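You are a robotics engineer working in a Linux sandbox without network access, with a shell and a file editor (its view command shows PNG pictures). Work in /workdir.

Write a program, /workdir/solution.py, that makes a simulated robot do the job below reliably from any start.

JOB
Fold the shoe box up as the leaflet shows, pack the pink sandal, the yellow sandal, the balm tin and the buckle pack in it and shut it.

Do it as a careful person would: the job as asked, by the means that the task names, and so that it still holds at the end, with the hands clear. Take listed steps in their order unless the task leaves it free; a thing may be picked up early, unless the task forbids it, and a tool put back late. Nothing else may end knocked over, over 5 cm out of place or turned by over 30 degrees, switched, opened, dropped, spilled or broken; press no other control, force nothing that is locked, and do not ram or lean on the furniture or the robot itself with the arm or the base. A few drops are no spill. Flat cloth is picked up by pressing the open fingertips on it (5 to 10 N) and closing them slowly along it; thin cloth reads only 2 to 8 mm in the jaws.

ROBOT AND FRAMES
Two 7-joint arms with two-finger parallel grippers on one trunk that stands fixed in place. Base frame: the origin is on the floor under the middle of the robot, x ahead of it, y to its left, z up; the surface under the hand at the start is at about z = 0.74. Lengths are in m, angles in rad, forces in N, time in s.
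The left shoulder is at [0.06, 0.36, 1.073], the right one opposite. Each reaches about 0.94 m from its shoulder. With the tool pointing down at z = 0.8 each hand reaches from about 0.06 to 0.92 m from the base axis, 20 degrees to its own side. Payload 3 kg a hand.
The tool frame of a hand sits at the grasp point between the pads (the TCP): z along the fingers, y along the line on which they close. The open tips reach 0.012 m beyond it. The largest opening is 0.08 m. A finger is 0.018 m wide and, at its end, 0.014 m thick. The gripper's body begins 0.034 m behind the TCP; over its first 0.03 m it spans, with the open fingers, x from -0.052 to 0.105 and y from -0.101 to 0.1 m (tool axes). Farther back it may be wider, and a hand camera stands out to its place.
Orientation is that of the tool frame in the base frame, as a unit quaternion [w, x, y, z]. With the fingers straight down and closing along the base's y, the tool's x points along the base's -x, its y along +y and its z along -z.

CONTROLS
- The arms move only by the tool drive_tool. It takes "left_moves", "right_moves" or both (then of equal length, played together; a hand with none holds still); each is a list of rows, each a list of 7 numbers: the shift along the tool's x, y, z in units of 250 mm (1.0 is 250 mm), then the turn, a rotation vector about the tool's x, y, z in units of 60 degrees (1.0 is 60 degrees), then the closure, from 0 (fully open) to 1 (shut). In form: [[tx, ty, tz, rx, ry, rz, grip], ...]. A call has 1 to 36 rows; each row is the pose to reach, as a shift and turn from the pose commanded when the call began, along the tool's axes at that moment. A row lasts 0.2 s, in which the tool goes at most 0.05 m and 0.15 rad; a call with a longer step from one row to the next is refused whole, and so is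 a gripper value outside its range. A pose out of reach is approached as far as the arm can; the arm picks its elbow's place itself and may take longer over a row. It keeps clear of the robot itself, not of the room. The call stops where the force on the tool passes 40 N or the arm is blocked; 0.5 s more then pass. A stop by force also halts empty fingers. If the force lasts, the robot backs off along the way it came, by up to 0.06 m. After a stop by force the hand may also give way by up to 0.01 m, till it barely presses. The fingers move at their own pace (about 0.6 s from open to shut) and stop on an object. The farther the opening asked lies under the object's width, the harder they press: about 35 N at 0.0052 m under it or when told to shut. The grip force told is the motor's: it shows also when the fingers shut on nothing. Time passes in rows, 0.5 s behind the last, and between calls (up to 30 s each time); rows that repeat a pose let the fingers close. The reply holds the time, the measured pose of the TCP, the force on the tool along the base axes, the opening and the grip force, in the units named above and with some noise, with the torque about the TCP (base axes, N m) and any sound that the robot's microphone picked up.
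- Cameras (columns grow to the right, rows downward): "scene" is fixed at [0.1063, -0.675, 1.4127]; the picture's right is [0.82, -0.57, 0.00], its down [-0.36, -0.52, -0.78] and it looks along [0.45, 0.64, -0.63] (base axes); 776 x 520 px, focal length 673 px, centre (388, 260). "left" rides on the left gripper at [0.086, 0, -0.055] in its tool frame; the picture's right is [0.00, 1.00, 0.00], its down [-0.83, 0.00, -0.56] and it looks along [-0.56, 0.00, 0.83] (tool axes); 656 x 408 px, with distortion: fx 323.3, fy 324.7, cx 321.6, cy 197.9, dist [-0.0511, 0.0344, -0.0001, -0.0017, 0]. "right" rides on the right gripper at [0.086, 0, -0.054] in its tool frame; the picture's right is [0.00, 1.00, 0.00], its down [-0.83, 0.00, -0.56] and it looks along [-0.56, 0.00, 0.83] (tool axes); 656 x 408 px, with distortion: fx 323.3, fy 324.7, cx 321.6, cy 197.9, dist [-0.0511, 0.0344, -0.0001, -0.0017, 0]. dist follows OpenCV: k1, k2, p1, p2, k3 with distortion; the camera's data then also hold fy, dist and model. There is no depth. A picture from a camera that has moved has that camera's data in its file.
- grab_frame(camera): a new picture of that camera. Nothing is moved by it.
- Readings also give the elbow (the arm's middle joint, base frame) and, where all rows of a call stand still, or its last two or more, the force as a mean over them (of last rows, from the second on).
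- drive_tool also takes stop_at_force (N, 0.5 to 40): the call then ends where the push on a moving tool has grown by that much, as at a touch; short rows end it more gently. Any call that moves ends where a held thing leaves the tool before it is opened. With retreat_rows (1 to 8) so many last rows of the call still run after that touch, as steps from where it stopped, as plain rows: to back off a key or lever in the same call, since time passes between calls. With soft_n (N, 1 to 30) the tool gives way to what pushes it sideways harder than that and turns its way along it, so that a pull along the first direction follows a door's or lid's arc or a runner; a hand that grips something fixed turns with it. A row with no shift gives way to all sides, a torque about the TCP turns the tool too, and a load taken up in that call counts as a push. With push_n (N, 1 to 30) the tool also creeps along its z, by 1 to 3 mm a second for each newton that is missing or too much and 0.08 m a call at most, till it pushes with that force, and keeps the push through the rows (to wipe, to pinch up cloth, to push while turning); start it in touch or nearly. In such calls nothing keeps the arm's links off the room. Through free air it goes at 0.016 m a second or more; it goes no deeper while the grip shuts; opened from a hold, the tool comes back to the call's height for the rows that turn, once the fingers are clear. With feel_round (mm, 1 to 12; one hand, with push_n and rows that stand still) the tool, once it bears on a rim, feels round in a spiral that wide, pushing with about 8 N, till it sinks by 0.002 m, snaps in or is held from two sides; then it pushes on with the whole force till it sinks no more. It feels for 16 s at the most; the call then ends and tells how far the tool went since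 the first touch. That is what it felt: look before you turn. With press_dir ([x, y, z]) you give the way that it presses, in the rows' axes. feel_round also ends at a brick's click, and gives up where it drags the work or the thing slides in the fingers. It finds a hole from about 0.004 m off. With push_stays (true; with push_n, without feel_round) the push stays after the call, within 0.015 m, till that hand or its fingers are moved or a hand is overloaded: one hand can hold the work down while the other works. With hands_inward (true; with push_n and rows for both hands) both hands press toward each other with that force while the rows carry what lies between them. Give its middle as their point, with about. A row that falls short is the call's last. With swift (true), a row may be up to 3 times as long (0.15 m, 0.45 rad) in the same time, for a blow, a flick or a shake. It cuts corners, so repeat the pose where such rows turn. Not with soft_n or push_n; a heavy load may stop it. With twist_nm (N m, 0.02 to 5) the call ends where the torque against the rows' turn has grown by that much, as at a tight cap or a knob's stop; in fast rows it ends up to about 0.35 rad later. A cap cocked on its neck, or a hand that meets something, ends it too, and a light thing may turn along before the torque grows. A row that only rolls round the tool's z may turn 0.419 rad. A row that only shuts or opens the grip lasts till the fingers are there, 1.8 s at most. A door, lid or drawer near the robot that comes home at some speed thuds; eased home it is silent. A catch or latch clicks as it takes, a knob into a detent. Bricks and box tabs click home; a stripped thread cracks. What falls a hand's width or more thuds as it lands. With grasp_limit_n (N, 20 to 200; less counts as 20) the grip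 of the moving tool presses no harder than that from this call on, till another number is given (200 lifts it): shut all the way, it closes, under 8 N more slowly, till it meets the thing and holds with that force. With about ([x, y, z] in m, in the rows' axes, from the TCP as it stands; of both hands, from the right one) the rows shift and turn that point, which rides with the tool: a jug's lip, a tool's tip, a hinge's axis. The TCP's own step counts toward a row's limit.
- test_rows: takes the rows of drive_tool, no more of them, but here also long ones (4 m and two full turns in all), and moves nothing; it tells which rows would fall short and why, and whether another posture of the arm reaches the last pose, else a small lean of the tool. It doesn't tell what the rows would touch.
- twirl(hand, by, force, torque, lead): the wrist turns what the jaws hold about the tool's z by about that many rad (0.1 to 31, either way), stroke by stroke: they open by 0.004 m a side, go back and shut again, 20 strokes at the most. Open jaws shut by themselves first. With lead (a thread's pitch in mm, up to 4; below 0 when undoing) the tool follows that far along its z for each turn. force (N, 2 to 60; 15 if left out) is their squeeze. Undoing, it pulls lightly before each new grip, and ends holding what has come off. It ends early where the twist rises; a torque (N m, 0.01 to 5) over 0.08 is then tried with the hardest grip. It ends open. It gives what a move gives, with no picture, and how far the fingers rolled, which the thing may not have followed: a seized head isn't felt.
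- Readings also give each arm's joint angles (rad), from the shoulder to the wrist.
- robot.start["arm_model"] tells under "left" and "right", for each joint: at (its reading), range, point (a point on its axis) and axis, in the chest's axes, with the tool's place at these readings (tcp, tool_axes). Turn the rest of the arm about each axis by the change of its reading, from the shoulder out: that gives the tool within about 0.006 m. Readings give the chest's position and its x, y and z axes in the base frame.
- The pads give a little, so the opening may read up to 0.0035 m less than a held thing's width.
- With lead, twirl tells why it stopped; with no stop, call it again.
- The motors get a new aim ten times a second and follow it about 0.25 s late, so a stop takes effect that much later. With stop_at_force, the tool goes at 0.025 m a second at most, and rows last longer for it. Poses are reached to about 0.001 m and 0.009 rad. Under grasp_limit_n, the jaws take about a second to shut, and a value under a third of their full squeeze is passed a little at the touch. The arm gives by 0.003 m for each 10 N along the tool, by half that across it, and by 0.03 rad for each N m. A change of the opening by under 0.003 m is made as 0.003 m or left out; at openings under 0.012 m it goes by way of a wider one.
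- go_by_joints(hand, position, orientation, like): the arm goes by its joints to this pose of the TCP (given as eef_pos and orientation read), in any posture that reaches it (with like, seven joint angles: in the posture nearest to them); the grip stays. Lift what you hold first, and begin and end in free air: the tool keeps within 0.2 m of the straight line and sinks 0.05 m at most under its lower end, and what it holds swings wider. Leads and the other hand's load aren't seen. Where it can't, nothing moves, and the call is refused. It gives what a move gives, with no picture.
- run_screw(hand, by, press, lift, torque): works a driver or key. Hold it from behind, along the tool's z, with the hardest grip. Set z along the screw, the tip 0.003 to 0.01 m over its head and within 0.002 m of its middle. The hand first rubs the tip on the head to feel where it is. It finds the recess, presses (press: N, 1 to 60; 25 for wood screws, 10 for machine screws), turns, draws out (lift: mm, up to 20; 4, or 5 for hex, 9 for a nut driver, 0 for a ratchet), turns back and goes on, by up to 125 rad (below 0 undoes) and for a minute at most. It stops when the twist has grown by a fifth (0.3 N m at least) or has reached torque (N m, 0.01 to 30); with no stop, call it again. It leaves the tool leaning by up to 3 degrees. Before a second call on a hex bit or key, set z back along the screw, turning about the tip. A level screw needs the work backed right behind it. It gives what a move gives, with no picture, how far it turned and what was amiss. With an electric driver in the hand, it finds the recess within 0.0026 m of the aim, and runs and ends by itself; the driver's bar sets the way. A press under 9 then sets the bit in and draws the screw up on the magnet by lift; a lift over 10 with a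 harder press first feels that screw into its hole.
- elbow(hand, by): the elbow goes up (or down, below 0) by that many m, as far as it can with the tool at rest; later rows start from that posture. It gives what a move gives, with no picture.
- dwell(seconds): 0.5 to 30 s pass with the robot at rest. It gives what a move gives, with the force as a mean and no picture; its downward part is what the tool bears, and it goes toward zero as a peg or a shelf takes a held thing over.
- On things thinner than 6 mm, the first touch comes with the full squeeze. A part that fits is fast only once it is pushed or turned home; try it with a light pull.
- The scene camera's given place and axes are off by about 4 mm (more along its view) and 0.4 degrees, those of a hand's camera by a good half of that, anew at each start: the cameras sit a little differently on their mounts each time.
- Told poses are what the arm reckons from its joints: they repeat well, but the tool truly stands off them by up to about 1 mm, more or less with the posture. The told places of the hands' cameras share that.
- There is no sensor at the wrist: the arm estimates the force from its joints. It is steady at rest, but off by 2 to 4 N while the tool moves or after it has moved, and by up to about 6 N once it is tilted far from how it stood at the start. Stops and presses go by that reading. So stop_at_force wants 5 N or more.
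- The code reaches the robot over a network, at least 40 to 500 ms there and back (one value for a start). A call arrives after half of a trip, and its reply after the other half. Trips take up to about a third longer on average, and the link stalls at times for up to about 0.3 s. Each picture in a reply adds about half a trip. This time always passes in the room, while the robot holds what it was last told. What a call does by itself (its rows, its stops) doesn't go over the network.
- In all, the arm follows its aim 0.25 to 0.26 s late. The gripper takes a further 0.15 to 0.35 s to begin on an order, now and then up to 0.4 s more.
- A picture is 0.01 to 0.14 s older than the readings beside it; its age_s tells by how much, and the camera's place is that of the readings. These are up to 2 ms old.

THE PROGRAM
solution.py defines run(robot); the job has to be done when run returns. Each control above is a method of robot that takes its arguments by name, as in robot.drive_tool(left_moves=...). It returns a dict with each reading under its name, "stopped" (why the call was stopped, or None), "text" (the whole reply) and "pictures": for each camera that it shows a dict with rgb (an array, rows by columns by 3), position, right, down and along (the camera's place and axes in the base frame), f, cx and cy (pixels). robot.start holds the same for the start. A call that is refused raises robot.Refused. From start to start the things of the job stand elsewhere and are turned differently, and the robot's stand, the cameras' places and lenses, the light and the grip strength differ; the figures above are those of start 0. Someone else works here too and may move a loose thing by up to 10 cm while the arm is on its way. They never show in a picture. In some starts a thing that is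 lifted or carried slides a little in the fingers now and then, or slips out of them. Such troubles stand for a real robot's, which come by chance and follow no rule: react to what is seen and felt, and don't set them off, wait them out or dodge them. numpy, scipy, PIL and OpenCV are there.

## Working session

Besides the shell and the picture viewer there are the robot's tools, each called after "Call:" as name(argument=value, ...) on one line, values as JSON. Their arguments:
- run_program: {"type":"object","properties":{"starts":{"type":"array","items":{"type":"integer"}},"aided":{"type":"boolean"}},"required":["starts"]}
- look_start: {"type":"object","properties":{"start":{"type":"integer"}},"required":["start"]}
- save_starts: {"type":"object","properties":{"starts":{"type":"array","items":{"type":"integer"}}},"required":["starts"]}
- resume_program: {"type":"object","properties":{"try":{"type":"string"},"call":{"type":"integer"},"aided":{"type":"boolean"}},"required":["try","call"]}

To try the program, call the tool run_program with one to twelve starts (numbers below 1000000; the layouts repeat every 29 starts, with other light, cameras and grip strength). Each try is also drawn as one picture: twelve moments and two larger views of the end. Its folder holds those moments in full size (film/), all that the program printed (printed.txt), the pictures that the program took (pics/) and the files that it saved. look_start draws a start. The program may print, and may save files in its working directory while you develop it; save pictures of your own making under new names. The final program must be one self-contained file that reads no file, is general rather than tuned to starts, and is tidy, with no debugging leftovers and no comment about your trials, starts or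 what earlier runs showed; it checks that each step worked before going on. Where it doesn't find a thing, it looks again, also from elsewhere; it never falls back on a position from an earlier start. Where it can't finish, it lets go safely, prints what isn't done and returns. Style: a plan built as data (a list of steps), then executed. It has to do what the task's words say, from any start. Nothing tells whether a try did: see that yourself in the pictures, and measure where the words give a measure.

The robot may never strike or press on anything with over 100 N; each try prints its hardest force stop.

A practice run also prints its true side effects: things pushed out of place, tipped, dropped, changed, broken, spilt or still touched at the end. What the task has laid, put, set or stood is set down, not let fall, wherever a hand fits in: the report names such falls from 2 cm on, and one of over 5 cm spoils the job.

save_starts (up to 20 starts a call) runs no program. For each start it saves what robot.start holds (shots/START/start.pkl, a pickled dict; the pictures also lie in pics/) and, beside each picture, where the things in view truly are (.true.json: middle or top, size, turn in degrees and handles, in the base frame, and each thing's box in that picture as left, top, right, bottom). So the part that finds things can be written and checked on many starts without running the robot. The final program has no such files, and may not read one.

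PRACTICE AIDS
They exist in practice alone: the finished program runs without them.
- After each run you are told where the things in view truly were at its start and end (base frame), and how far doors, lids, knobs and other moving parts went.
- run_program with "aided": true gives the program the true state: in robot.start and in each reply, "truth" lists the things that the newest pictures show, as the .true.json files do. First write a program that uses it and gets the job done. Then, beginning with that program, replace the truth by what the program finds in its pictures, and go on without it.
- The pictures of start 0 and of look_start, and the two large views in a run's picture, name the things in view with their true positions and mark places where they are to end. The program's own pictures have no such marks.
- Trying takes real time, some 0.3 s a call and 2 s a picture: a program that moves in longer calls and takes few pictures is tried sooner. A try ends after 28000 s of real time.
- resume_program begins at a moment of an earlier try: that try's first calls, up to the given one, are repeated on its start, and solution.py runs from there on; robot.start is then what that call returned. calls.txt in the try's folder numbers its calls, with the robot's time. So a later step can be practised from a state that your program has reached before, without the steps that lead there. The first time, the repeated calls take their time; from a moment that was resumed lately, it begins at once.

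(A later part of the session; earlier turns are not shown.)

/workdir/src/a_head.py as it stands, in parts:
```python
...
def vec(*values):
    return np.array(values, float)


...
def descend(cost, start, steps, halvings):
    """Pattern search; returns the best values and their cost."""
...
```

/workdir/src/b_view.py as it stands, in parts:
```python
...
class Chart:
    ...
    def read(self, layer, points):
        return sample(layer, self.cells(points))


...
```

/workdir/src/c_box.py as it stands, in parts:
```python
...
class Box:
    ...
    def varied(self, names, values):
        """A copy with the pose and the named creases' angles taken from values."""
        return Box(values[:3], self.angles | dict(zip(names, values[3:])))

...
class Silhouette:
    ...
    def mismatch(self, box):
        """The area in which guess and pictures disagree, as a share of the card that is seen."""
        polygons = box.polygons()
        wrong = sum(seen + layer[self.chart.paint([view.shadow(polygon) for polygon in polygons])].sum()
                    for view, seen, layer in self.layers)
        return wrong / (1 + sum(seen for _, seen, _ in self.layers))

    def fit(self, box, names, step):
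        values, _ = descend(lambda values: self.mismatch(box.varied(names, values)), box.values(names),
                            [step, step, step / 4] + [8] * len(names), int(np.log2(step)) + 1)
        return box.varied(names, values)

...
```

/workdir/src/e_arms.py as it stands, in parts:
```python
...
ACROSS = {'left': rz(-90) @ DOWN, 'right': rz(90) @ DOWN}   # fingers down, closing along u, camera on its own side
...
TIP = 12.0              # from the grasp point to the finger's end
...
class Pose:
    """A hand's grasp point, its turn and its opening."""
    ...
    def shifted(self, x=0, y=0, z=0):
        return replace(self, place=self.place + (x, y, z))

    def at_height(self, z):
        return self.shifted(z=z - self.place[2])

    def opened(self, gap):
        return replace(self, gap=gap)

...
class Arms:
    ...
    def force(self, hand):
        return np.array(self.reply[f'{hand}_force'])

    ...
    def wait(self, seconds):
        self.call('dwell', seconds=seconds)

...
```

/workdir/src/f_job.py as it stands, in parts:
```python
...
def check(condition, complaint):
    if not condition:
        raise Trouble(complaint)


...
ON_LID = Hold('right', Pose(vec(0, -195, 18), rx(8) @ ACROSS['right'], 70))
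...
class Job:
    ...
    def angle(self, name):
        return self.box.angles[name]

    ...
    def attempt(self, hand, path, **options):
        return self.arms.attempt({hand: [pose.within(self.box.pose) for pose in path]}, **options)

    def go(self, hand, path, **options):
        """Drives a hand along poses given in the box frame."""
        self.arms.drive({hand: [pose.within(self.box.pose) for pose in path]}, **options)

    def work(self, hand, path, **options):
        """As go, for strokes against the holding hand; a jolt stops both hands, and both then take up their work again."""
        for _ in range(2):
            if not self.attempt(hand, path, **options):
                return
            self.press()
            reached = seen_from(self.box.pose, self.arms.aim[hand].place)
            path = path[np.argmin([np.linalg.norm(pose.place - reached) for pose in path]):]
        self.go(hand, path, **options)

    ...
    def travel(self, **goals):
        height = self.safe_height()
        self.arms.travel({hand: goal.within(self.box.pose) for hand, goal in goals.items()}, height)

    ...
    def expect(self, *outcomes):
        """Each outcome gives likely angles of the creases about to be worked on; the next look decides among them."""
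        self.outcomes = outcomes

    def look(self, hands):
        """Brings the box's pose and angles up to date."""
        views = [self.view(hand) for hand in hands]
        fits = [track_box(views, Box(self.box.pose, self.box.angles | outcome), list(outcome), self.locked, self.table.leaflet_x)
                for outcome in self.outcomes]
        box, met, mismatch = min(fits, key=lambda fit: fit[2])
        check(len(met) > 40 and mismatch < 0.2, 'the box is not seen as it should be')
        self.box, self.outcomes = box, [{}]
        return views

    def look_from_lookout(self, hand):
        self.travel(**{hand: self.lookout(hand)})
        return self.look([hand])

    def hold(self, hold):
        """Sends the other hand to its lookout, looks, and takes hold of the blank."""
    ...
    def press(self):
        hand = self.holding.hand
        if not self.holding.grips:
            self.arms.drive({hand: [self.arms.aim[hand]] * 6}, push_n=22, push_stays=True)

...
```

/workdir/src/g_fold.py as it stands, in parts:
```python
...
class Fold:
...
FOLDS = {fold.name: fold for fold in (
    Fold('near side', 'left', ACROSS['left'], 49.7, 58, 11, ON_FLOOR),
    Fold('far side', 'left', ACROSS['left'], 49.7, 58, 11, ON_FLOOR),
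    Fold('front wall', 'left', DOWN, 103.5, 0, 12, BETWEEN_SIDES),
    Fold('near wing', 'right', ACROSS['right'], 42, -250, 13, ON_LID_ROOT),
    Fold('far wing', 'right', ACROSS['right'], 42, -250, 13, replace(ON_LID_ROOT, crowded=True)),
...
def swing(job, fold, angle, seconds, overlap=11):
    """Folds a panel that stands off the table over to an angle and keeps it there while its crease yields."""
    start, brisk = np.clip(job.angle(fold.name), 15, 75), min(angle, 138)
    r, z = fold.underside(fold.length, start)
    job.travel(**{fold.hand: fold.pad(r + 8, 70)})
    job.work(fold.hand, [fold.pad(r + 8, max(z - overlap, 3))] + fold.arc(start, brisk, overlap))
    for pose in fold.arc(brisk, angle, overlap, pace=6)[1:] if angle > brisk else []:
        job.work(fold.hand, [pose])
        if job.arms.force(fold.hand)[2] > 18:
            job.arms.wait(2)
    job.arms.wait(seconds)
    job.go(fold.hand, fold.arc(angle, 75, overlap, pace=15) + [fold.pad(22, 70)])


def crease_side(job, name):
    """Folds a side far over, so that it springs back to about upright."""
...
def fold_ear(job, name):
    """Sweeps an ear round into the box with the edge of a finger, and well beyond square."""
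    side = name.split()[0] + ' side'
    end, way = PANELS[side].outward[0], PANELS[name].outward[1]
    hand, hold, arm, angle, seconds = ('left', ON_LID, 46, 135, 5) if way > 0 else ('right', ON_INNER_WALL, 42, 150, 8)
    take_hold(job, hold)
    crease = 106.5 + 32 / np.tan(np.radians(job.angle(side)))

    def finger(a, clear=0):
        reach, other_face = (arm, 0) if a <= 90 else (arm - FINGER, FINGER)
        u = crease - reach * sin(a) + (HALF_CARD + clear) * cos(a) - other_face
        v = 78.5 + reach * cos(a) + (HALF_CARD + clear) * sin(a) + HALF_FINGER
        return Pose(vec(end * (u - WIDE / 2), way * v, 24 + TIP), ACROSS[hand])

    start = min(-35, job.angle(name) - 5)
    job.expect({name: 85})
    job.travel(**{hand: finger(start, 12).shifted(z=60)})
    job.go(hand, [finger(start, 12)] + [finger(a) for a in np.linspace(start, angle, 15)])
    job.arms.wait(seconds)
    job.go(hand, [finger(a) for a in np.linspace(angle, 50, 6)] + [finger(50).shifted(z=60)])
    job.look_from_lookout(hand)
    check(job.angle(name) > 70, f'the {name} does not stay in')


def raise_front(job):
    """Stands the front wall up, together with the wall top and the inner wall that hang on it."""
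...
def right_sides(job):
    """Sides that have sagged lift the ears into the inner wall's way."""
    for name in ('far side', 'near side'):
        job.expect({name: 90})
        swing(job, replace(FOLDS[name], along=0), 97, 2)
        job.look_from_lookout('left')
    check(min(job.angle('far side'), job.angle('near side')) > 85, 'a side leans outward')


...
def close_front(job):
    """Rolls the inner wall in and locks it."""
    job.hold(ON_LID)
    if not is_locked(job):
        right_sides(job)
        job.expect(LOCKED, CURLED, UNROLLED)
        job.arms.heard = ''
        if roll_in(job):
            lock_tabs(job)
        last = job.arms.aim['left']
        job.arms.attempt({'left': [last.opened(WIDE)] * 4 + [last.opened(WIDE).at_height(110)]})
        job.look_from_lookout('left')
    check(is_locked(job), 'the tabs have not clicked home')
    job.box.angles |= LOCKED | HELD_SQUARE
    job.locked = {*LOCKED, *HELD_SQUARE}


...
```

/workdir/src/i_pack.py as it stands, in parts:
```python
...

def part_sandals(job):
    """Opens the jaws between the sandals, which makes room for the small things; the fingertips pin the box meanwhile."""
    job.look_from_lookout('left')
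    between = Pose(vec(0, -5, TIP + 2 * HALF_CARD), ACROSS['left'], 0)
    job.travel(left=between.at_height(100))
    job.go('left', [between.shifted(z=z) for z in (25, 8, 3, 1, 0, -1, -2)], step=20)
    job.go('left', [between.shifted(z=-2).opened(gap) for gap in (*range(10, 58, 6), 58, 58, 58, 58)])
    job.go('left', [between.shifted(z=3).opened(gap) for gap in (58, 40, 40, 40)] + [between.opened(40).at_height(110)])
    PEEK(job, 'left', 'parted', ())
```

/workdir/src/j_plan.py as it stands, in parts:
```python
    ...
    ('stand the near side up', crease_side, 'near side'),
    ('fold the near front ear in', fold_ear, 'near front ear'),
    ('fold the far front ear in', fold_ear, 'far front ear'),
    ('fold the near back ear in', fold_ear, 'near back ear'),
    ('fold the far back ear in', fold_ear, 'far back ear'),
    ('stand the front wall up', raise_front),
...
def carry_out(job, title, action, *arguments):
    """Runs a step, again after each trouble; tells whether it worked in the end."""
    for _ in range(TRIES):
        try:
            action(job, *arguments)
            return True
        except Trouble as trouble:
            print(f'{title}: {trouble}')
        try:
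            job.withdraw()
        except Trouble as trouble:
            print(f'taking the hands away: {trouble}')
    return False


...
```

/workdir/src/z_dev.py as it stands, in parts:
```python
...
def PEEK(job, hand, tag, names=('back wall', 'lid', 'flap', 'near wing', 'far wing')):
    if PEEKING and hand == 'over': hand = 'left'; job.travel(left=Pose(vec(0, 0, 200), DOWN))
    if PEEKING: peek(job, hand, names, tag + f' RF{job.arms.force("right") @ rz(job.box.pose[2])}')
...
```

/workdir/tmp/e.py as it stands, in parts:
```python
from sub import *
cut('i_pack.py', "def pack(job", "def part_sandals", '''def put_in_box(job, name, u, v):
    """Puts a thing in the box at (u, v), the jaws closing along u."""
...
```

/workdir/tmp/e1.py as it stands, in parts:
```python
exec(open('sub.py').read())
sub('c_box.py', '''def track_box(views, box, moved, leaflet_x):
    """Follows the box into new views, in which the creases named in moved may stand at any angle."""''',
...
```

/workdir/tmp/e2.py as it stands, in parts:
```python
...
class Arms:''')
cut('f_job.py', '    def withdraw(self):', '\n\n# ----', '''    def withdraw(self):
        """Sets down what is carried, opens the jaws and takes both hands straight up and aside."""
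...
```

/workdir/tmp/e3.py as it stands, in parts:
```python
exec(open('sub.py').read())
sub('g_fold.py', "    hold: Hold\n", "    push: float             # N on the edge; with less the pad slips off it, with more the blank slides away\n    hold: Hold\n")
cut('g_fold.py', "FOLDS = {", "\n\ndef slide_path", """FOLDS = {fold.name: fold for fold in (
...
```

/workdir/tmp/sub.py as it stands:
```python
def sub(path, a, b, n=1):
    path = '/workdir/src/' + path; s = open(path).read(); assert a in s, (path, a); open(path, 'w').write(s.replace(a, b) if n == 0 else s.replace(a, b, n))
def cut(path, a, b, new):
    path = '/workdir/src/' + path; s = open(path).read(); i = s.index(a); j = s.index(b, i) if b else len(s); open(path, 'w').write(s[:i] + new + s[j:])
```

```bash
cd /workdir/tmp; cat > e90.py <<'E'
exec(open('sub.py').read())
sub('f_job.py', "key=lambda fit: fit[2])", "key=lambda fit: fit[2] - 1e-4 * len(fit[1]))")
sub('f_job.py', """        for _ in range(2):
            if not self.attempt(hand, path, **options):
                return
            self.press()
            reached""", """        if self.arms.force(self.holding.hand)[2] < 10:
            self.press()
        for _ in range(2):
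            if not self.attempt(hand, path, **options):
                return
            self.press()
            reached""")
sub('c_box.py', """        values, _ = descend(lambda values: self.mismatch(box.varied(names, values)), box.values(names),
                            [step, step, step / 4] + [8] * len(names), int(np.log2(step)) + 1)
""", """        def cost(values):
            return self.mismatch(box.varied(names, values)) if all(-55 < angle < 140 for angle in values[3:]) else np.inf

        values, _ = descend(cost, box.values(names), [step, step, step / 4] + [8] * len(names), int(np.log2(step)) + 1)
""")
sub('g_fold.py', """    job.expect({name: 85})
""", """    job.expect({name: 85}, {name: 55})
""")
sub('g_fold.py', """    job.arms.wait(seconds)
    job.go(hand, [finger(a) for a in np.linspace(angle, 50, 6)] + [finger(50).shifted(z=60)])
    job.look_from_lookout(hand)
    check(job.angle(name) > 70, f'the {name} does not stay in')
""", """    caught = np.hypot(*job.arms.force(hand)[:2]) > 12
    if not caught:
        job.arms.wait(seconds)
    job.go(hand, [finger(a) for a in np.linspace(angle, 50, 6)] + [finger(50).shifted(z=60)])
    job.look_from_lookout(hand)
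    check(not caught, f'the {name} has caught on the floor')
    check(job.angle(name) > 70, f'the {name} does not stay in')
""")
sub('g_fold.py', """        job.expect({name: 90})
        swing(job, replace(FOLDS[name], along=0), 97, 2)""", """        job.expect({name: 90, 'front wall': job.angle('front wall')})
        swing(job, replace(FOLDS[name], along=0), 97, 2)""")
sub('g_fold.py', """    \"\"\"Rolls the inner wall in and locks it.\"\"\"
    job.hold(ON_LID)
""", """    \"\"\"Rolls the inner wall in and locks it.\"\"\"
    if job.angle('front wall') < 25:
        raise_front(job)
    job.hold(ON_LID)
""")
cut('i_pack.py', 'def part_sandals(job):', None, '''def part_sandals(job):
    """Opens the jaws between the sandals to make room for the small things; in two goes, as the box may slide along."""
    between = Pose(vec(0, -5, TIP + 6), ACROSS['left'], 0)
    for width in (40, 54):
        job.look_from_lookout('left')
        job.travel(left=between.at_height(100))
        job.go('left', [between.shifted(z=20), between], step=20)
        job.go('left', [between.opened(gap) for gap in (*range(10, width, 6), *[width] * 4, 25, 25, 25)]
               + [between.opened(25).at_height(110)])
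        PEEK(job, 'left', 'parted', ())
''')
sub('j_plan.py', """    ('fold the near front ear in', fold_ear, 'near front ear'),
    ('fold the far front ear in', fold_ear, 'far front ear'),
""", """    ('fold the far front ear in', fold_ear, 'far front ear'),
    ('fold the near front ear in', fold_ear, 'near front ear'),
""")
sub('j_plan.py', """        except Trouble as trouble:
            print(f'{title}: {trouble}')""", """        except (Trouble, ValueError, cv2.error) as trouble:
            print(f'{title}: {trouble}')""")
E
python3 e90.py; cd ..; cat build.py; sed -n 60,170p src/d_things.py
```

```text
#!/usr/bin/env python3
# build.py final | build.py [last=N] [from=RUN:STEP[,RUN:STEP..]] [call=N] [step=K] [peek=1] [extra=file]
import sys, glob, pickle, base64, zlib
parts = sorted(glob.glob('/workdir/src/[a-y]_*.py')); s = ''.join(open(p).read() for p in parts)
if sys.argv[1:] != ['final']:
    s += open('/workdir/src/z_dev.py').read(); a = dict(x.split('=') for x in sys.argv[1:])
    if 'last' in a: s += f"LAST = {a['last']}\n"
    if 'peek' in a: s += 'PEEKING = True\n'
    if 'extra' in a: s += open(a['extra']).read()
    if 'from' in a:
        sts = []
        for item in a['from'].split(','):
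            run, step = item.split(':'); d = sorted(glob.glob(f'/workdir/runs/{run}*'), key=len)[0]; st = pickle.load(open(d + '/states.pkl', 'rb'))['states'][int(step)]
            if 'call' in a: st['n'] = int(a['call']); st['aim'] = {}
            if 'step' in a: st['step'] = int(a['step'])
            st['clock'] = ([float(l.split()[1][:-1]) for l in open(d + '/log.txt') if l[0].isdigit() and ' pic ' not in l and int(l.split()[0]) <= st['n']] or [st.get('clock', 0)])[-1]
            sts.append(st); print('resume', d.split('/')[-1], 'call', st['n'])
        s += f"RESUME = {base64.b64encode(zlib.compress(pickle.dumps(sts)))!r}\n"
else: s = ''.join(l for l in s.splitlines(True) if not l.lstrip().startswith('PEEK('))
open('/workdir/solution.py', 'w').write(s); compile(s, 'solution.py', 'exec')
        cv2.fillConvexPoly(image, cells[:len(polygon)], strength, shift=4)
        cells = cells[len(polygon):]
    return cv2.GaussianBlur(image, (0, 0), 1.5 / chart.cell)


def seen(shape, colour, chart, view):
    return cv2.GaussianBlur(view.charted(view.colours[colour], chart, shape.level), (0, 0), 0.9 / chart.cell)


def match(shape, view, pose):
    """Refines a thing's pose in a view; also gives the likeness, at most 1."""
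    chart = Chart.around(pose, shape.size[0] * 0.5 + 35, 0.8)
    plain = 'white' in shape.patches
    window = chart.paint([shape.footprint(pose)], 9 if plain else 30)
    layers = {colour: seen(shape, colour, chart, view)[window] for colour in shape.patches}

    def likeness(colour, values):
        a, b = (layer - layer.mean() for layer in (layers[colour], drawn(shape, colour, values, chart, view)[window]))
        return (a @ b) / np.sqrt((a @ a + 0.002 * a.size) * (b @ b) + 1e-9)

    pose, lowest = descend(lambda values: -np.mean([likeness(colour, values) for colour in layers]),
                           pose, (3, 3, 6 * (shape.turns > 1)), 4)
    distance = chart.distance(chart.paint([shape.footprint(pose)]))
    standing_free = view.charted(view.table | view.teal, chart, shape.level)[(distance > 8) & (distance < 22)].mean()
    return pose, -lowest * min(1, standing_free + (0.2 if plain else 0.35))


def candidates(shape, view, chart, count):
    """The likeliest poses of a shape within the chart, each with its likeness."""
    patch = Chart.around((0, 0), shape.size[0] * 0.55 + 6, chart.cell)
    area = patch.shape[0] * patch.shape[1]
    yaws = np.arange(shape.turns) * 360 / shape.turns
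    scores = [0] * shape.turns
    for colour in shape.patches:
        layer = seen(shape, colour, chart, view)
        mean, square = (cv2.matchTemplate(image, np.ones(patch.shape, np.float32), cv2.TM_CCORR) for image in (layer, layer ** 2))
        spread = np.sqrt(np.maximum(square - mean ** 2 / area, 0) + 0.002 * area)
        for k, yaw in enumerate(yaws):
            template = drawn(shape, colour, (0, 0, yaw), patch)
            template -= template.mean()
            scores[k] += cv2.matchTemplate(layer, template / np.linalg.norm(template), cv2.TM_CCORR) / spread
    guesses = []
    for _ in range(count):
        k, row, column = np.unravel_index(np.argmax(scores), np.shape(scores))
        guesses.append((*(chart.corner + ((column, row) + patch.cells((0, 0))) * chart.cell), yaws[k]))
        cv2.circle(scores[k], (int(column), int(row)), int(30 / chart.cell), -1, -1)
    return [match(shape, view, pose) for pose in guesses]


def spot(name, views, chart, leniency=0):
    """The pose of a thing within the chart, or None; what looks more like its rival does not count."""
    found = [(pose, likeness, view) for view in views for pose, likeness in candidates(SHAPES[name], view, chart, 4)]
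    for pose, likeness, view in sorted(found, key=lambda candidate: -candidate[1]):
        if likeness > SHAPES[name].enough - leniency:
            if name not in RIVALS or likeness > candidates(SHAPES[RIVALS[name]], view, Chart.around(pose, 50, 2), 1)[0][1]:
                return pose
    return None


# ---------------------------------------------------------------------------------------------------- the table

ROOM = Chart(100, 1000, -700, 700, 2)
REACH = 770
SHOULDER = {'left': vec(60, 360), 'right': vec(60, -360)}
KEEP_CLEAR = [rectangle(-182, 182, -285, 165), rectangle(-115, 115, -338, 200), rectangle(-40, 40, -450, 290)]
NEEDS_TABLE = vec((-170, 52), (-158, -248))
NEEDS_ROOM = vec((160, 150), (205, 90), (205, 40), (205, -10), (205, -60), (205, -110), (192, -215), (192, -280))


class Table:
    """The table top as a survey shows it: its near edge, what stands on it for good, and where it is bare."""

    def __init__(self, views, covered):
        x, y = np.moveaxis(ROOM.points, 2, 0)
        seen = np.max([view.charted(view.table, ROOM) for view in views], axis=0) > 0.5
        seen = cv2.morphologyEx(seen.astype(np.uint8), cv2.MORPH_CLOSE, np.ones((2, 2), np.uint8))
        seen = cv2.morphologyEx(seen, cv2.MORPH_OPEN, np.ones((5, 5), np.uint8)) > 0
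        self.edge = np.percentile(x[0, seen[np.abs(y[:, 0]) < 450].argmax(1)], 30)
        ground = (seen | ROOM.paint(covered, 6)) & (x >= self.edge)
        fixed = (~ground & (x > self.edge + 10) & (y < 460)).astype(np.uint8)
        fixed = cv2.morphologyEx(fixed, cv2.MORPH_OPEN, np.ones((11, 11), np.uint8)) > 0
        self.room = ROOM.distance(fixed) - ROOM.distance(~fixed)
        self.inland = ROOM.distance(fixed | (x < self.edge) | (~ground & (y >= 460)))
        self.leaflet_x = x[fixed & (x > self.edge + 250) & (np.abs(y) < 300)].min()

    def margin(self, pose):
        """The room to spare for the hands, between the table's edge and the leaflet, with the blank at this pose."""
        return min(placed(pose, NEEDS_TABLE)[:, 0].min() - self.edge, ROOM.read(self.room, placed(pose, NEEDS_ROOM)).min())

    def work_pose(self, obstacles, cramped_y):
        """The best pose of the blank for folding it, sparing the obstacles (polygons) where that costs little.

        On a table close to the robot the blank belongs at cramped_y, away from the shoulder of the folding arm."""
        def merit(pose):
            in_the_way = sum(overlap(polygon, work_zone(pose)) for polygon in obstacles)
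            return (min(self.margin(pose), 12) - 2 * in_the_way - 0.25 * abs(pose[2]) - 0.02 * abs(pose[0] - 500)
                    - 0.2 * abs(pose[1] - np.interp(pose[0], [375, 420], [cramped_y, 80])))

        return vec(*max(((x, y, yaw) for x in np.arange(self.edge + 160, self.edge + 290, 4)
                         for y in range(48, 113, 8) for yaw in range(-8, 9, 2)), key=merit))


def work_zone(pose):
    return [placed(pose, polygon) for polygon in KEEP_CLEAR]


def overlap(polygon, others):
    """Whether a convex polygon meets any of the other convex polygons."""
    return any(cv2.intersectConvexConvex(np.float32(polygon), np.float32(other))[0] > 0 for other in others)
```

```bash
cd /workdir; ./build.py peek=1
```

```text
(no output)
```

Call:
run_program(starts=[32,36,37,38,39,40,42,43,45,46,47,48], aided=true)

```text
start 32: the program ran to its end; ended at 1176 s after 558 calls; force stops 2, the hardest at 40 N; side effects: none; picture: runs/089_start32/film.png
truly, at the start (base frame, m): shoe box middle [0.541, 0.088, 0.741], turned -176.0 degrees; pink sandal middle [0.404, 0.426, 0.76], turned -39.0 degrees; shoe box inside top [0.541, 0.086, 0.743], turned -176.0 degrees; yellow sandal middle [0.344, -0.231, 0.76], turned -156.0 degrees; balm tin middle [0.553, 0.425, 0.75], turned -90.0 degrees; buckle pack middle [0.566, -0.348, 0.751], turned 30.0 degrees; shoe box inner wall middle [0.531, 0.249, 0.741], turned to -0.0 degrees (shut 90.0, open 0.0); shoe box wall top middle [0.533, 0.221, 0.741], turned to -0.0 degrees (shut 90.0, open 0.0); shoe box front wall middle [0.534, 0.194, 0.741], turned to -0.0 degrees (shut 90.0, open 0.0); shoe box left front ear middle [0.665, 0.203, 0.741], turned to -0.0 degrees (shut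 90.0, open 0.0); shoe box lid middle [0.554, -0.119, 0.741], turned to 0.0 degrees (shut 90.0, open 0.0); shoe box right front ear middle [0.404, 0.187, 0.741], turned to -0.0 degrees (shut 90.0, open 0.0); shoe box right lid wing middle [0.434, -0.13, 0.741], turned to 0.0 degrees (shut 90.0, open 0.0); shoe box lid flap middle [0.56, -0.216, 0.741], turned to 0.0 degrees (shut 90.0, open 0.0); shoe box back wall middle [0.548, -0.019, 0.741], turned to -0.0 degrees (shut 90.0, open 0.0); shoe box right back ear middle [0.417, -0.026, 0.741], turned to 0.0 degrees (shut 90.0, open 0.0)
truly, at the end (base frame, m): shoe box middle [0.498, 0.08, 0.741], turned 178.0 degrees; shoe box inside top [0.498, 0.078, 0.743], turned 178.0 degrees; shoe box wall top middle [0.501, 0.158, 0.791], turned to 80.6 degrees (shut 90.0, open 0.0); shoe box front wall middle [0.501, 0.162, 0.766], turned to 89.5 degrees (shut 90.0, open 0.0); shoe box inner wall middle [0.501, 0.154, 0.768], turned to 98.5 degrees (shut 90.0, open 0.0); shoe box lid flap middle [0.501, 0.15, 0.768], turned to 86.4 degrees (shut 90.0, open 0.0); shoe box lid middle [0.498, 0.073, 0.789], turned to 93.4 degrees (shut 90.0, open 0.0); shoe box left lid wing middle [0.597, 0.072, 0.771], turned to 97.8 degrees (shut 90.0, open 0.0); shoe box right lid wing middle [0.399, 0.079, 0.771], turned to 99.2 degrees (shut 90.0, open 0.0); shoe box left side middle [0.604, 0.076, 0.766], turned to 91.3 degrees (shut 90.0, open 0.0); shoe box right side middle [0.392, 0.084, 0.766], turned to 91.5 degrees (shut 90.0, open 0.0); shoe box back wall middle [0.495, -0.003, 0.766], turned to 87.5 degrees (shut 90.0, open 0.0); box leaflet middle [0.837, 0.116, 0.873], turned -88.0 degrees; lock pin middle [0.489, -0.565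, 0.774], turned -90.0 degrees; lock pin middle [0.535, -0.565, 0.774], turned -90.0 degrees; guide pin middle [0.577, -0.565, 0.782], turned -90.0 degrees
truly, parts that move: shoe box inner wall turns from 90 (shut) to 0 (open) degrees: -0 at the start, -0 to 109.6 on the way, 98.5 at the end; shoe box wall top turns from 90 (shut) to 0 (open) degrees: -0 at the start, -0.1 to 98.3 on the way, 80.6 at the end; shoe box front wall turns from 90 (shut) to 0 (open) degrees: -0 at the start, -0.2 to 90.5 on the way, 89.5 at the end; shoe box left front ear turns from 90 (shut) to 0 (open) degrees: -0 at the start, -50.6 to 141.7 on the way, 89.6 at the end; shoe box lid turns from 90 (shut) to 0 (open) degrees: 0 at the start, -0.2 to 93.4 on the way, 93.4 at the end; shoe box right front ear turns from 90 (shut) to 0 (open) degrees: -0 at the start, -69.1 to 137.6 on the way, 89.6 at the end; shoe box right lid wing turns from 90 (shut) to 0 (open) degrees: 0 at the start, 0 to 166.1 on the way, 99.2 at the end; shoe box lid flap turns from 90 (shut) to 0 (open) degrees: 0 at the start, 0 to 110.8 on the way, 86.4 at the end
END in step 26, 2 troubles, 1405s real

start 36: the program ran to its end; ended at 1143 s after 542 calls; force stops 0; side effects: none; picture: runs/089_start36/film.png
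truly, at the start (base frame, m): shoe box middle [0.63, 0.145, 0.741], turned -170.0 degrees; pink sandal middle [0.557, 0.462, 0.76], turned -135.0 degrees; shoe box inside top [0.63, 0.143, 0.743], turned -170.0 degrees; yellow sandal middle [0.753, -0.349, 0.76], turned -165.0 degrees; balm tin middle [0.729, 0.418, 0.75], turned -124.0 degrees; buckle pack middle [0.609, -0.254, 0.751], turned 69.0 degrees; shoe box right lid wing middle [0.548, -0.084, 0.741], turned to 0.0 degrees (shut 90.0, open 0.0); shoe box right back ear middle [0.52, 0.017, 0.741], turned to 0.0 degrees (shut 90.0, open 0.0); shoe box lid middle [0.667, -0.059, 0.741], turned to 0.0 degrees (shut 90.0, open 0.0); shoe box right side middle [0.501, 0.121, 0.741], turned to 0.0 degrees (shut 90.0, open 0.0); shoe box back wall middle [0.649, 0.04, 0.741], turned to -0.0 degrees (shut 90.0, open 0.0); shoe box lid flap middle [0.684, -0.154, 0.741], turned to 0.0 degrees (shut 90.0, open 0.0); shoe box right front ear middle [0.482, 0.227, 0.741], turned to -0.0 degrees (shut 90.0, open 0.0); shoe box inner wall middle [0.601, 0.304, 0.741], turned to -0.0 degrees (shut 90.0, open 0.0); shoe box wall top middle [0.606, 0.277, 0.741], turned to -0.0 degrees (shut 90.0, open 0.0); shoe box front wall middle [0.611, 0.249, 0.741], turned to -0.0 degrees (shut 90.0, open 0.0)
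truly, at the end (base frame, m): shoe box wall top middle [0.651, 0.165, 0.791], turned to 80.8 degrees (shut 90.0, open 0.0); shoe box front wall middle [0.651, 0.169, 0.766], turned to 89.5 degrees (shut 90.0, open 0.0); shoe box inner wall middle [0.651, 0.161, 0.768], turned to 98.3 degrees (shut 90.0, open 0.0); shoe box lid flap middle [0.651, 0.157, 0.767], turned to 85.9 degrees (shut 90.0, open 0.0); shoe box lid middle [0.654, 0.08, 0.789], turned to 93.8 degrees (shut 90.0, open 0.0); shoe box left lid wing middle [0.753, 0.086, 0.77], turned to 97.9 degrees (shut 90.0, open 0.0); shoe box right lid wing middle [0.554, 0.079, 0.77], turned to 97.9 degrees (shut 90.0, open 0.0); shoe box left side middle [0.76, 0.09, 0.766], turned to 89.9 degrees (shut 90.0, open 0.0); shoe box right side middle [0.548, 0.083, 0.766], turned to 91.5 degrees (shut 90.0, open 0.0); shoe box back wall middle [0.656, 0.004, 0.766], turned to 87.5 degrees (shut 90.0, open 0.0); box leaflet middle [0.95, -0.039, 0.873], turned -91.0 degrees
truly, parts that move: shoe box right lid wing turns from 90 (shut) to 0 (open) degrees: 0 at the start, 0 to 164.6 on the way, 97.9 at the end; shoe box right back ear turns from 90 (shut) to 0 (open) degrees: 0 at the start, -67.9 to 152.1 on the way, 89.5 at the end; shoe box lid turns from 90 (shut) to 0 (open) degrees: 0 at the start, -0.3 to 93.8 on the way, 93.8 at the end; shoe box right side turns from 90 (shut) to 0 (open) degrees: 0 at the start, 0 to 159 on the way, 91.5 at the end; shoe box back wall turns from 90 (shut) to 0 (open) degrees: -0 at the start, -7.4 to 90.5 on the way, 87.5 at the end; shoe box lid flap turns from 90 (shut) to 0 (open) degrees: 0 at the start, 0 to 104.4 on the way, 85.9 at the end; shoe box right front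 ear turns from 90 (shut) to 0 (open) degrees: -0 at the start, -67.5 to 142.2 on the way, 89.6 at the end; shoe box inner wall turns from 90 (shut) to 0 (open) degrees: -0 at the start, -0 to 108.9 on the way, 98.3 at the end
END in step 26, 0 troubles, 1378s real

start 37: the program ran to its end; ended at 1160 s after 581 calls; force stops 1, the hardest at 40 N; side effects: none; picture: runs/089_start37/film.png
truly, at the start (base frame, m): shoe box middle [0.53, 0.039, 0.741], turned 179.0 degrees; pink sandal middle [0.647, 0.299, 0.76], turned 64.0 degrees; shoe box inside top [0.53, 0.037, 0.743], turned 179.0 degrees; yellow sandal middle [0.346, -0.367, 0.76], turned -110.0 degrees; balm tin middle [0.419, 0.292, 0.75], turned 74.0 degrees; buckle pack middle [0.535, -0.367, 0.751], turned -133.0 degrees; shoe box left front ear middle [0.664, 0.143, 0.741], turned to -0.0 degrees (shut 90.0, open 0.0); shoe box inner wall middle [0.534, 0.2, 0.741], turned to -0.0 degrees (shut 90.0, open 0.0); shoe box wall top middle [0.533, 0.173, 0.741], turned to -0.0 degrees (shut 90.0, open 0.0); shoe box front wall middle [0.533, 0.145, 0.741], turned to -0.0 degrees (shut 90.0, open 0.0); shoe box lid flap middle [0.523, -0.265, 0.741], turned to 0.0 degrees (shut 90.0, open 0.0); shoe box left side middle [0.661, 0.036, 0.741], turned to 0.0 degrees (shut 90.0, open 0.0); shoe box lid middle [0.526, -0.168, 0.741], turned to 0.0 degrees (shut 90.0, open 0.0); box leaflet middle [0.805, -0.016, 0.873], turned -97.0 degrees; shoe box left lid wing middle [0.646, -0.174, 0.741], turned to 0.0 degrees (shut 90.0, open 0.0); shoe box right lid wing middle [0.405, -0.169, 0.741], turned to 0.0 degrees (shut 90.0, open 0.0)
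truly, at the end (base frame, m): shoe box middle [0.44, 0.077, 0.741], turned -179.0 degrees; shoe box wall top middle [0.439, 0.156, 0.791], turned to 81.9 degrees (shut 90.0, open 0.0); shoe box front wall middle [0.439, 0.159, 0.766], turned to 89.5 degrees (shut 90.0, open 0.0); shoe box inner wall middle [0.439, 0.152, 0.767], turned to 97.2 degrees (shut 90.0, open 0.0); shoe box lid middle [0.44, 0.07, 0.787], turned to 94.8 degrees (shut 90.0, open 0.0); shoe box left lid wing middle [0.539, 0.074, 0.768], turned to 98.9 degrees (shut 90.0, open 0.0); shoe box left side middle [0.546, 0.078, 0.766], turned to 91.5 degrees (shut 90.0, open 0.0); shoe box right lid wing middle [0.341, 0.072, 0.768], turned to 98.2 degrees (shut 90.0, open 0.0); shoe box right side middle [0.334, 0.076, 0.766], turned to 91.5 degrees (shut 90.0, open 0.0); shoe box back wall middle [0.441, -0.005, 0.766], turned to 87.6 degrees (shut 90.0, open 0.0); box leaflet middle [0.805, -0.016, 0.873], turned -97.0 degrees
truly, parts that move: shoe box left front ear turns from 90 (shut) to 0 (open) degrees: -0 at the start, -61.3 to 140.7 on the way, 89.6 at the end; shoe box inner wall turns from 90 (shut) to 0 (open) degrees: -0 at the start, -0 to 109.1 on the way, 97.2 at the end; shoe box wall top turns from 90 (shut) to 0 (open) degrees: -0 at the start, -0.1 to 97 on the way, 81.9 at the end; shoe box front wall turns from 90 (shut) to 0 (open) degrees: -0 at the start, -0.9 to 90.5 on the way, 89.5 at the end; shoe box lid flap turns from 90 (shut) to 0 (open) degrees: 0 at the start, 0 to 110.6 on the way, 84.9 at the end; shoe box left side turns from 90 (shut) to 0 (open) degrees: 0 at the start, 0 to 157.3 on the way, 91.5 at the end; shoe box lid turns from 90 (shut) to 0 (open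) degrees: 0 at the start, -0.3 to 94.8 on the way, 94.8 at the end; shoe box left lid wing turns from 90 (shut) to 0 (open) degrees: 0 at the start, 0 to 166.3 on the way, 98.9 at the end
END in step 26, 1 troubles, 1395s real

start 38: the program ran to its end; ended at 1178 s after 623 calls; force stops 0; side effects: none; picture: runs/089_start38/film.png
truly, at the start (base frame, m): shoe box middle [0.53, 0.037, 0.742], turned -172.0 degrees; pink sandal middle [0.432, 0.278, 0.76], turned 83.0 degrees; shoe box inside top [0.53, 0.035, 0.743], turned -172.0 degrees; yellow sandal middle [0.364, -0.37, 0.76], turned -143.0 degrees; balm tin middle [0.409, 0.412, 0.75], turned 54.0 degrees; buckle pack middle [0.462, -0.437, 0.751], turned -94.0 degrees; shoe box inner wall middle [0.509, 0.197, 0.741], turned to 0.0 degrees (shut 90.0, open 0.0); shoe box wall top middle [0.512, 0.17, 0.742], turned to 0.0 degrees (shut 90.0, open 0.0); shoe box front wall middle [0.516, 0.142, 0.742], turned to 0.0 degrees (shut 90.0, open 0.0); shoe box left front ear middle [0.646, 0.16, 0.742], turned to 0.0 degrees (shut 90.0, open 0.0); shoe box lid flap middle [0.57, -0.265, 0.741], turned to 0.0 degrees (shut 90.0, open 0.0); shoe box right front ear middle [0.386, 0.126, 0.742], turned to 0.0 degrees (shut 90.0, open 0.0); shoe box left side middle [0.66, 0.054, 0.742], turned to -0.0 degrees (shut 90.0, open 0.0); shoe box lid middle [0.557, -0.169, 0.741], turned to 0.0 degrees (shut 90.0, open 0.0); shoe box right lid wing middle [0.438, -0.188, 0.741], turned to 0.0 degrees (shut 90.0, open 0.0); box leaflet middle [0.787, 0.036, 0.873], turned -87.0 degrees
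truly, at the end (base frame, m): shoe box inside top [0.483, 0.073, 0.743], turned -179.0 degrees; shoe box wall top middle [0.482, 0.153, 0.791], turned to 80.4 degrees (shut 90.0, open 0.0); shoe box front wall middle [0.482, 0.156, 0.766], turned to 89.5 degrees (shut 90.0, open 0.0); shoe box inner wall middle [0.482, 0.149, 0.768], turned to 98.6 degrees (shut 90.0, open 0.0); shoe box lid flap middle [0.483, 0.144, 0.765], turned to 85.5 degrees (shut 90.0, open 0.0); shoe box lid middle [0.483, 0.067, 0.788], turned to 94.2 degrees (shut 90.0, open 0.0); shoe box left lid wing middle [0.583, 0.071, 0.769], turned to 97.9 degrees (shut 90.0, open 0.0); shoe box right lid wing middle [0.383, 0.069, 0.769], turned to 95.0 degrees (shut 90.0, open 0.0); shoe box left side middle [0.59, 0.075, 0.766], turned to 89.9 degrees (shut 90.0, open 0.0); shoe box right side middle [0.377, 0.073, 0.766], turned to 91.5 degrees (shut 90.0, open 0.0); shoe box back wall middle [0.484, -0.008, 0.766], turned to 87.6 degrees (shut 90.0, open 0.0); box leaflet middle [0.787, 0.036, 0.873], turned -87.0 degrees
truly, parts that move: shoe box inner wall turns from 90 (shut) to 0 (open) degrees: 0 at the start, 0 to 108.7 on the way, 98.6 at the end; shoe box wall top turns from 90 (shut) to 0 (open) degrees: 0 at the start, -0.1 to 97.9 on the way, 80.4 at the end; shoe box front wall turns from 90 (shut) to 0 (open) degrees: 0 at the start, -0.4 to 90.5 on the way, 89.5 at the end; shoe box left front ear turns from 90 (shut) to 0 (open) degrees: 0 at the start, -38.1 to 143.6 on the way, 89.6 at the end; shoe box lid flap turns from 90 (shut) to 0 (open) degrees: 0 at the start, 0 to 112 on the way, 85.5 at the end; shoe box right front ear turns from 90 (shut) to 0 (open) degrees: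 0 at the start, -70.6 to 139.7 on the way, 89.6 at the end; shoe box left side turns from 90 (shut) to 0 (open) degrees: -0 at the start, -0 to 150.8 on the way, 89.9 at the end; shoe box lid turns from 90 (shut) to 0 (open) degrees: 0 at the start, -0.4 to 94.2 on the way, 94.2 at the end
END in step 26, 2 troubles, 1459s real

start 39: the program ran to its end; ended at 1311 s after 655 calls; force stops 7, the hardest at 53 N; side effects: none; picture: runs/089_start39/film.png
truly, at the start (base frame, m): shoe box middle [0.586, 0.103, 0.741], turned 156.0 degrees; pink sandal middle [0.842, 0.347, 0.76], turned -110.0 degrees; shoe box inside top [0.585, 0.102, 0.743], turned 156.0 degrees; yellow sandal middle [0.531, -0.304, 0.76], turned -78.0 degrees; balm tin middle [0.609, 0.344, 0.75], turned 147.0 degrees; buckle pack middle [0.729, -0.199, 0.751], turned -44.0 degrees; shoe box right front ear middle [0.51, 0.255, 0.741], turned to -0.0 degrees (shut 90.0, open 0.0); shoe box right side middle [0.466, 0.157, 0.741], turned to 0.0 degrees (shut 90.0, open 0.0); shoe box front wall middle [0.629, 0.2, 0.741], turned to -0.0 degrees (shut 90.0, open 0.0); shoe box left lid wing middle [0.611, -0.138, 0.741], turned to 0.0 degrees (shut 90.0, open 0.0); shoe box wall top middle [0.641, 0.226, 0.741], turned to -0.0 degrees (shut 90.0, open 0.0); shoe box inner wall middle [0.652, 0.251, 0.741], turned to -0.0 degrees (shut 90.0, open 0.0); shoe box left back ear middle [0.663, -0.047, 0.741], turned to 0.0 degrees (shut 90.0, open 0.0); shoe box right back ear middle [0.423, 0.06, 0.741], turned to 0.0 degrees (shut 90.0, open 0.0); shoe box lid middle [0.502, -0.086, 0.741], turned to 0.0 degrees (shut 90.0, open 0.0); shoe box lid flap middle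 [0.463, -0.174, 0.741], turned to 0.0 degrees (shut 90.0, open 0.0)
truly, at the end (base frame, m): shoe box middle [0.7, -0.093, 0.741], turned 164.0 degrees; pink sandal middle [0.76, -0.105, 0.763], turned -98.0 degrees; shoe box inside top [0.7, -0.095, 0.743], turned 164.0 degrees; yellow sandal middle [0.637, -0.075, 0.763], turned -112.0 degrees; balm tin middle [0.689, -0.121, 0.753], turned 71.0 degrees; buckle pack middle [0.734, -0.18, 0.755], turned -45.0 degrees; shoe box lid flap middle [0.619, -0.372, 0.792], turned to 49.7 degrees (shut 90.0, open 0.0); shoe box wall top middle [0.722, -0.018, 0.791], turned to 80.4 degrees (shut 90.0, open 0.0); shoe box front wall middle [0.723, -0.015, 0.766], turned to 89.5 degrees (shut 90.0, open 0.0); shoe box inner wall middle [0.721, -0.021, 0.768], turned to 98.6 degrees (shut 90.0, open 0.0); shoe box lid middle [0.643, -0.291, 0.759], turned to 7.9 degrees (shut 90.0, open 0.0); shoe box left front ear middle [0.797, -0.04, 0.767], turned to 89.6 degrees (shut 90.0, open 0.0); shoe box right front ear middle [0.649, 0.004, 0.765], turned to 89.6 degrees (shut 90.0, open 0.0); shoe box left lid wing middle [0.739, -0.318, 0.778], turned to 95.5 degrees (shut 90.0, open 0.0); shoe box right lid wing middle [0.547, -0.262, 0.778], turned to 97.8 degrees (shut 90.0, open 0.0); box leaflet middle [0.926, -0.003, 0.873], turned -94.0 degrees
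truly, parts that move: shoe box right front ear turns from 90 (shut) to 0 (open) degrees: -0 at the start, -62.8 to 140.3 on the way, 89.6 at the end; shoe box right side turns from 90 (shut) to 0 (open) degrees: 0 at the start, 0 to 157.5 on the way, 91.5 at the end; shoe box front wall turns from 90 (shut) to 0 (open) degrees: -0 at the start, -0.3 to 90.5 on the way, 89.5 at the end; shoe box left lid wing turns from 90 (shut) to 0 (open) degrees: 0 at the start, 0 to 164.4 on the way, 95.5 at the end; shoe box wall top turns from 90 (shut) to 0 (open) degrees: -0 at the start, -0.1 to 98 on the way, 80.4 at the end; shoe box inner wall turns from 90 (shut) to 0 (open) degrees: -0 at the start, -0 to 109.5 on the way, 98.6 at the end; shoe box left back ear turns from 90 (shut) to 0 (open) degrees: 0 at the start, -36.2 to 148.9 on the way, 48.9 at the end; shoe box right back ear turns from 90 (shut) to 0 (open) degrees: 0 at the start, -63.1 to 152.3 on the way, 89.3 at the end
FAILED in step 26, 11 troubles, 1499s real

start 40: the program ran to its end; ended at 1079 s after 546 calls; force stops 0; side effects: none; picture: runs/089_start40/film.png
truly, at the start (base frame, m): shoe box middle [0.462, 0.055, 0.741], turned 178.0 degrees; pink sandal middle [0.517, 0.427, 0.76], turned -114.0 degrees; shoe box inside top [0.462, 0.053, 0.743], turned 178.0 degrees; yellow sandal middle [0.423, -0.35, 0.76], turned -34.0 degrees; balm tin middle [0.572, 0.31, 0.75], turned 46.0 degrees; buckle pack middle [0.677, -0.215, 0.751], turned -113.0 degrees; shoe box inner wall middle [0.467, 0.217, 0.741], turned to -0.0 degrees (shut 90.0, open 0.0); shoe box wall top middle [0.466, 0.189, 0.741], turned to -0.0 degrees (shut 90.0, open 0.0); shoe box front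 wall middle [0.465, 0.161, 0.741], turned to -0.0 degrees (shut 90.0, open 0.0); shoe box left lid wing middle [0.576, -0.159, 0.741], turned to 0.0 degrees (shut 90.0, open 0.0); shoe box right front ear middle [0.334, 0.167, 0.741], turned to -0.0 degrees (shut 90.0, open 0.0); shoe box left back ear middle [0.589, -0.055, 0.741], turned to 0.0 degrees (shut 90.0, open 0.0); shoe box left front ear middle [0.596, 0.158, 0.741], turned to -0.0 degrees (shut 90.0, open 0.0); shoe box lid middle [0.455, -0.152, 0.741], turned to 0.0 degrees (shut 90.0, open 0.0); shoe box lid flap middle [0.452, -0.249, 0.741], turned to 0.0 degrees (shut 90.0, open 0.0); shoe box right side middle [0.331, 0.059, 0.741], turned to 0.0 degrees (shut 90.0, open 0.0)
truly, at the end (base frame, m): shoe box middle [0.428, 0.078, 0.741], turned 179.0 degrees; shoe box wall top middle [0.429, 0.157, 0.791], turned to 76.1 degrees (shut 90.0, open 0.0); shoe box front wall middle [0.429, 0.16, 0.766], turned to 89.6 degrees (shut 90.0, open 0.0); shoe box inner wall middle [0.429, 0.153, 0.768], turned to 102.8 degrees (shut 90.0, open 0.0); shoe box lid middle [0.428, 0.071, 0.787], turned to 94.8 degrees (shut 90.0, open 0.0); shoe box right lid wing middle [0.329, 0.074, 0.768], turned to 99.0 degrees (shut 90.0, open 0.0); shoe box left lid wing middle [0.527, 0.072, 0.768], turned to 97.5 degrees (shut 90.0, open 0.0); shoe box right side middle [0.322, 0.079, 0.766], turned to 91.5 degrees (shut 90.0, open 0.0); shoe box left side middle [0.534, 0.077, 0.766], turned to 91.4 degrees (shut 90.0, open 0.0); shoe box back wall middle [0.427, -0.005, 0.766], turned to 87.6 degrees (shut 90.0, open 0.0); box leaflet middle [0.762, 0.109, 0.873], turned -96.0 degrees; lock pin middle [0.439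, -0.565, 0.774], turned -90.0 degrees; lock pin middle [0.485, -0.565, 0.774], turned -90.0 degrees; guide pin middle [0.527, -0.565, 0.782], turned -90.0 degrees; guide pin middle [0.567, -0.565, 0.782], turned -90.0 degrees
truly, parts that move: shoe box inner wall turns from 90 (shut) to 0 (open) degrees: -0 at the start, -0 to 113.5 on the way, 102.8 at the end; shoe box wall top turns from 90 (shut) to 0 (open) degrees: -0 at the start, -0 to 91.4 on the way, 76.1 at the end; shoe box front wall turns from 90 (shut) to 0 (open) degrees: -0 at the start, -0.8 to 90.5 on the way, 89.6 at the end; shoe box left lid wing turns from 90 (shut) to 0 (open) degrees: 0 at the start, 0 to 164 on the way, 97.5 at the end; shoe box right front ear turns from 90 (shut) to 0 (open) degrees: -0 at the start, -72.6 to 140.4 on the way, 89.6 at the end; shoe box left back ear turns from 90 (shut) to 0 (open) degrees: 0 at the start, -60 to 151.4 on the way, 89.5 at the end; shoe box left front ear turns from 90 (shut) to 0 (open) degrees: -0 at the start, -59.7 to 143.5 on the way, 89.6 at the end; shoe box lid turns from 90 (shut) to 0 (open) degrees: 0 at the start, -0.5 to 94.8 on the way, 94.8 at the end
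END in step 26, 0 troubles, 1355s real

start 42: the program ran to its end; ended at 1208 s after 549 calls; force stops 0; side effects: none; picture: runs/089_start42/film.png
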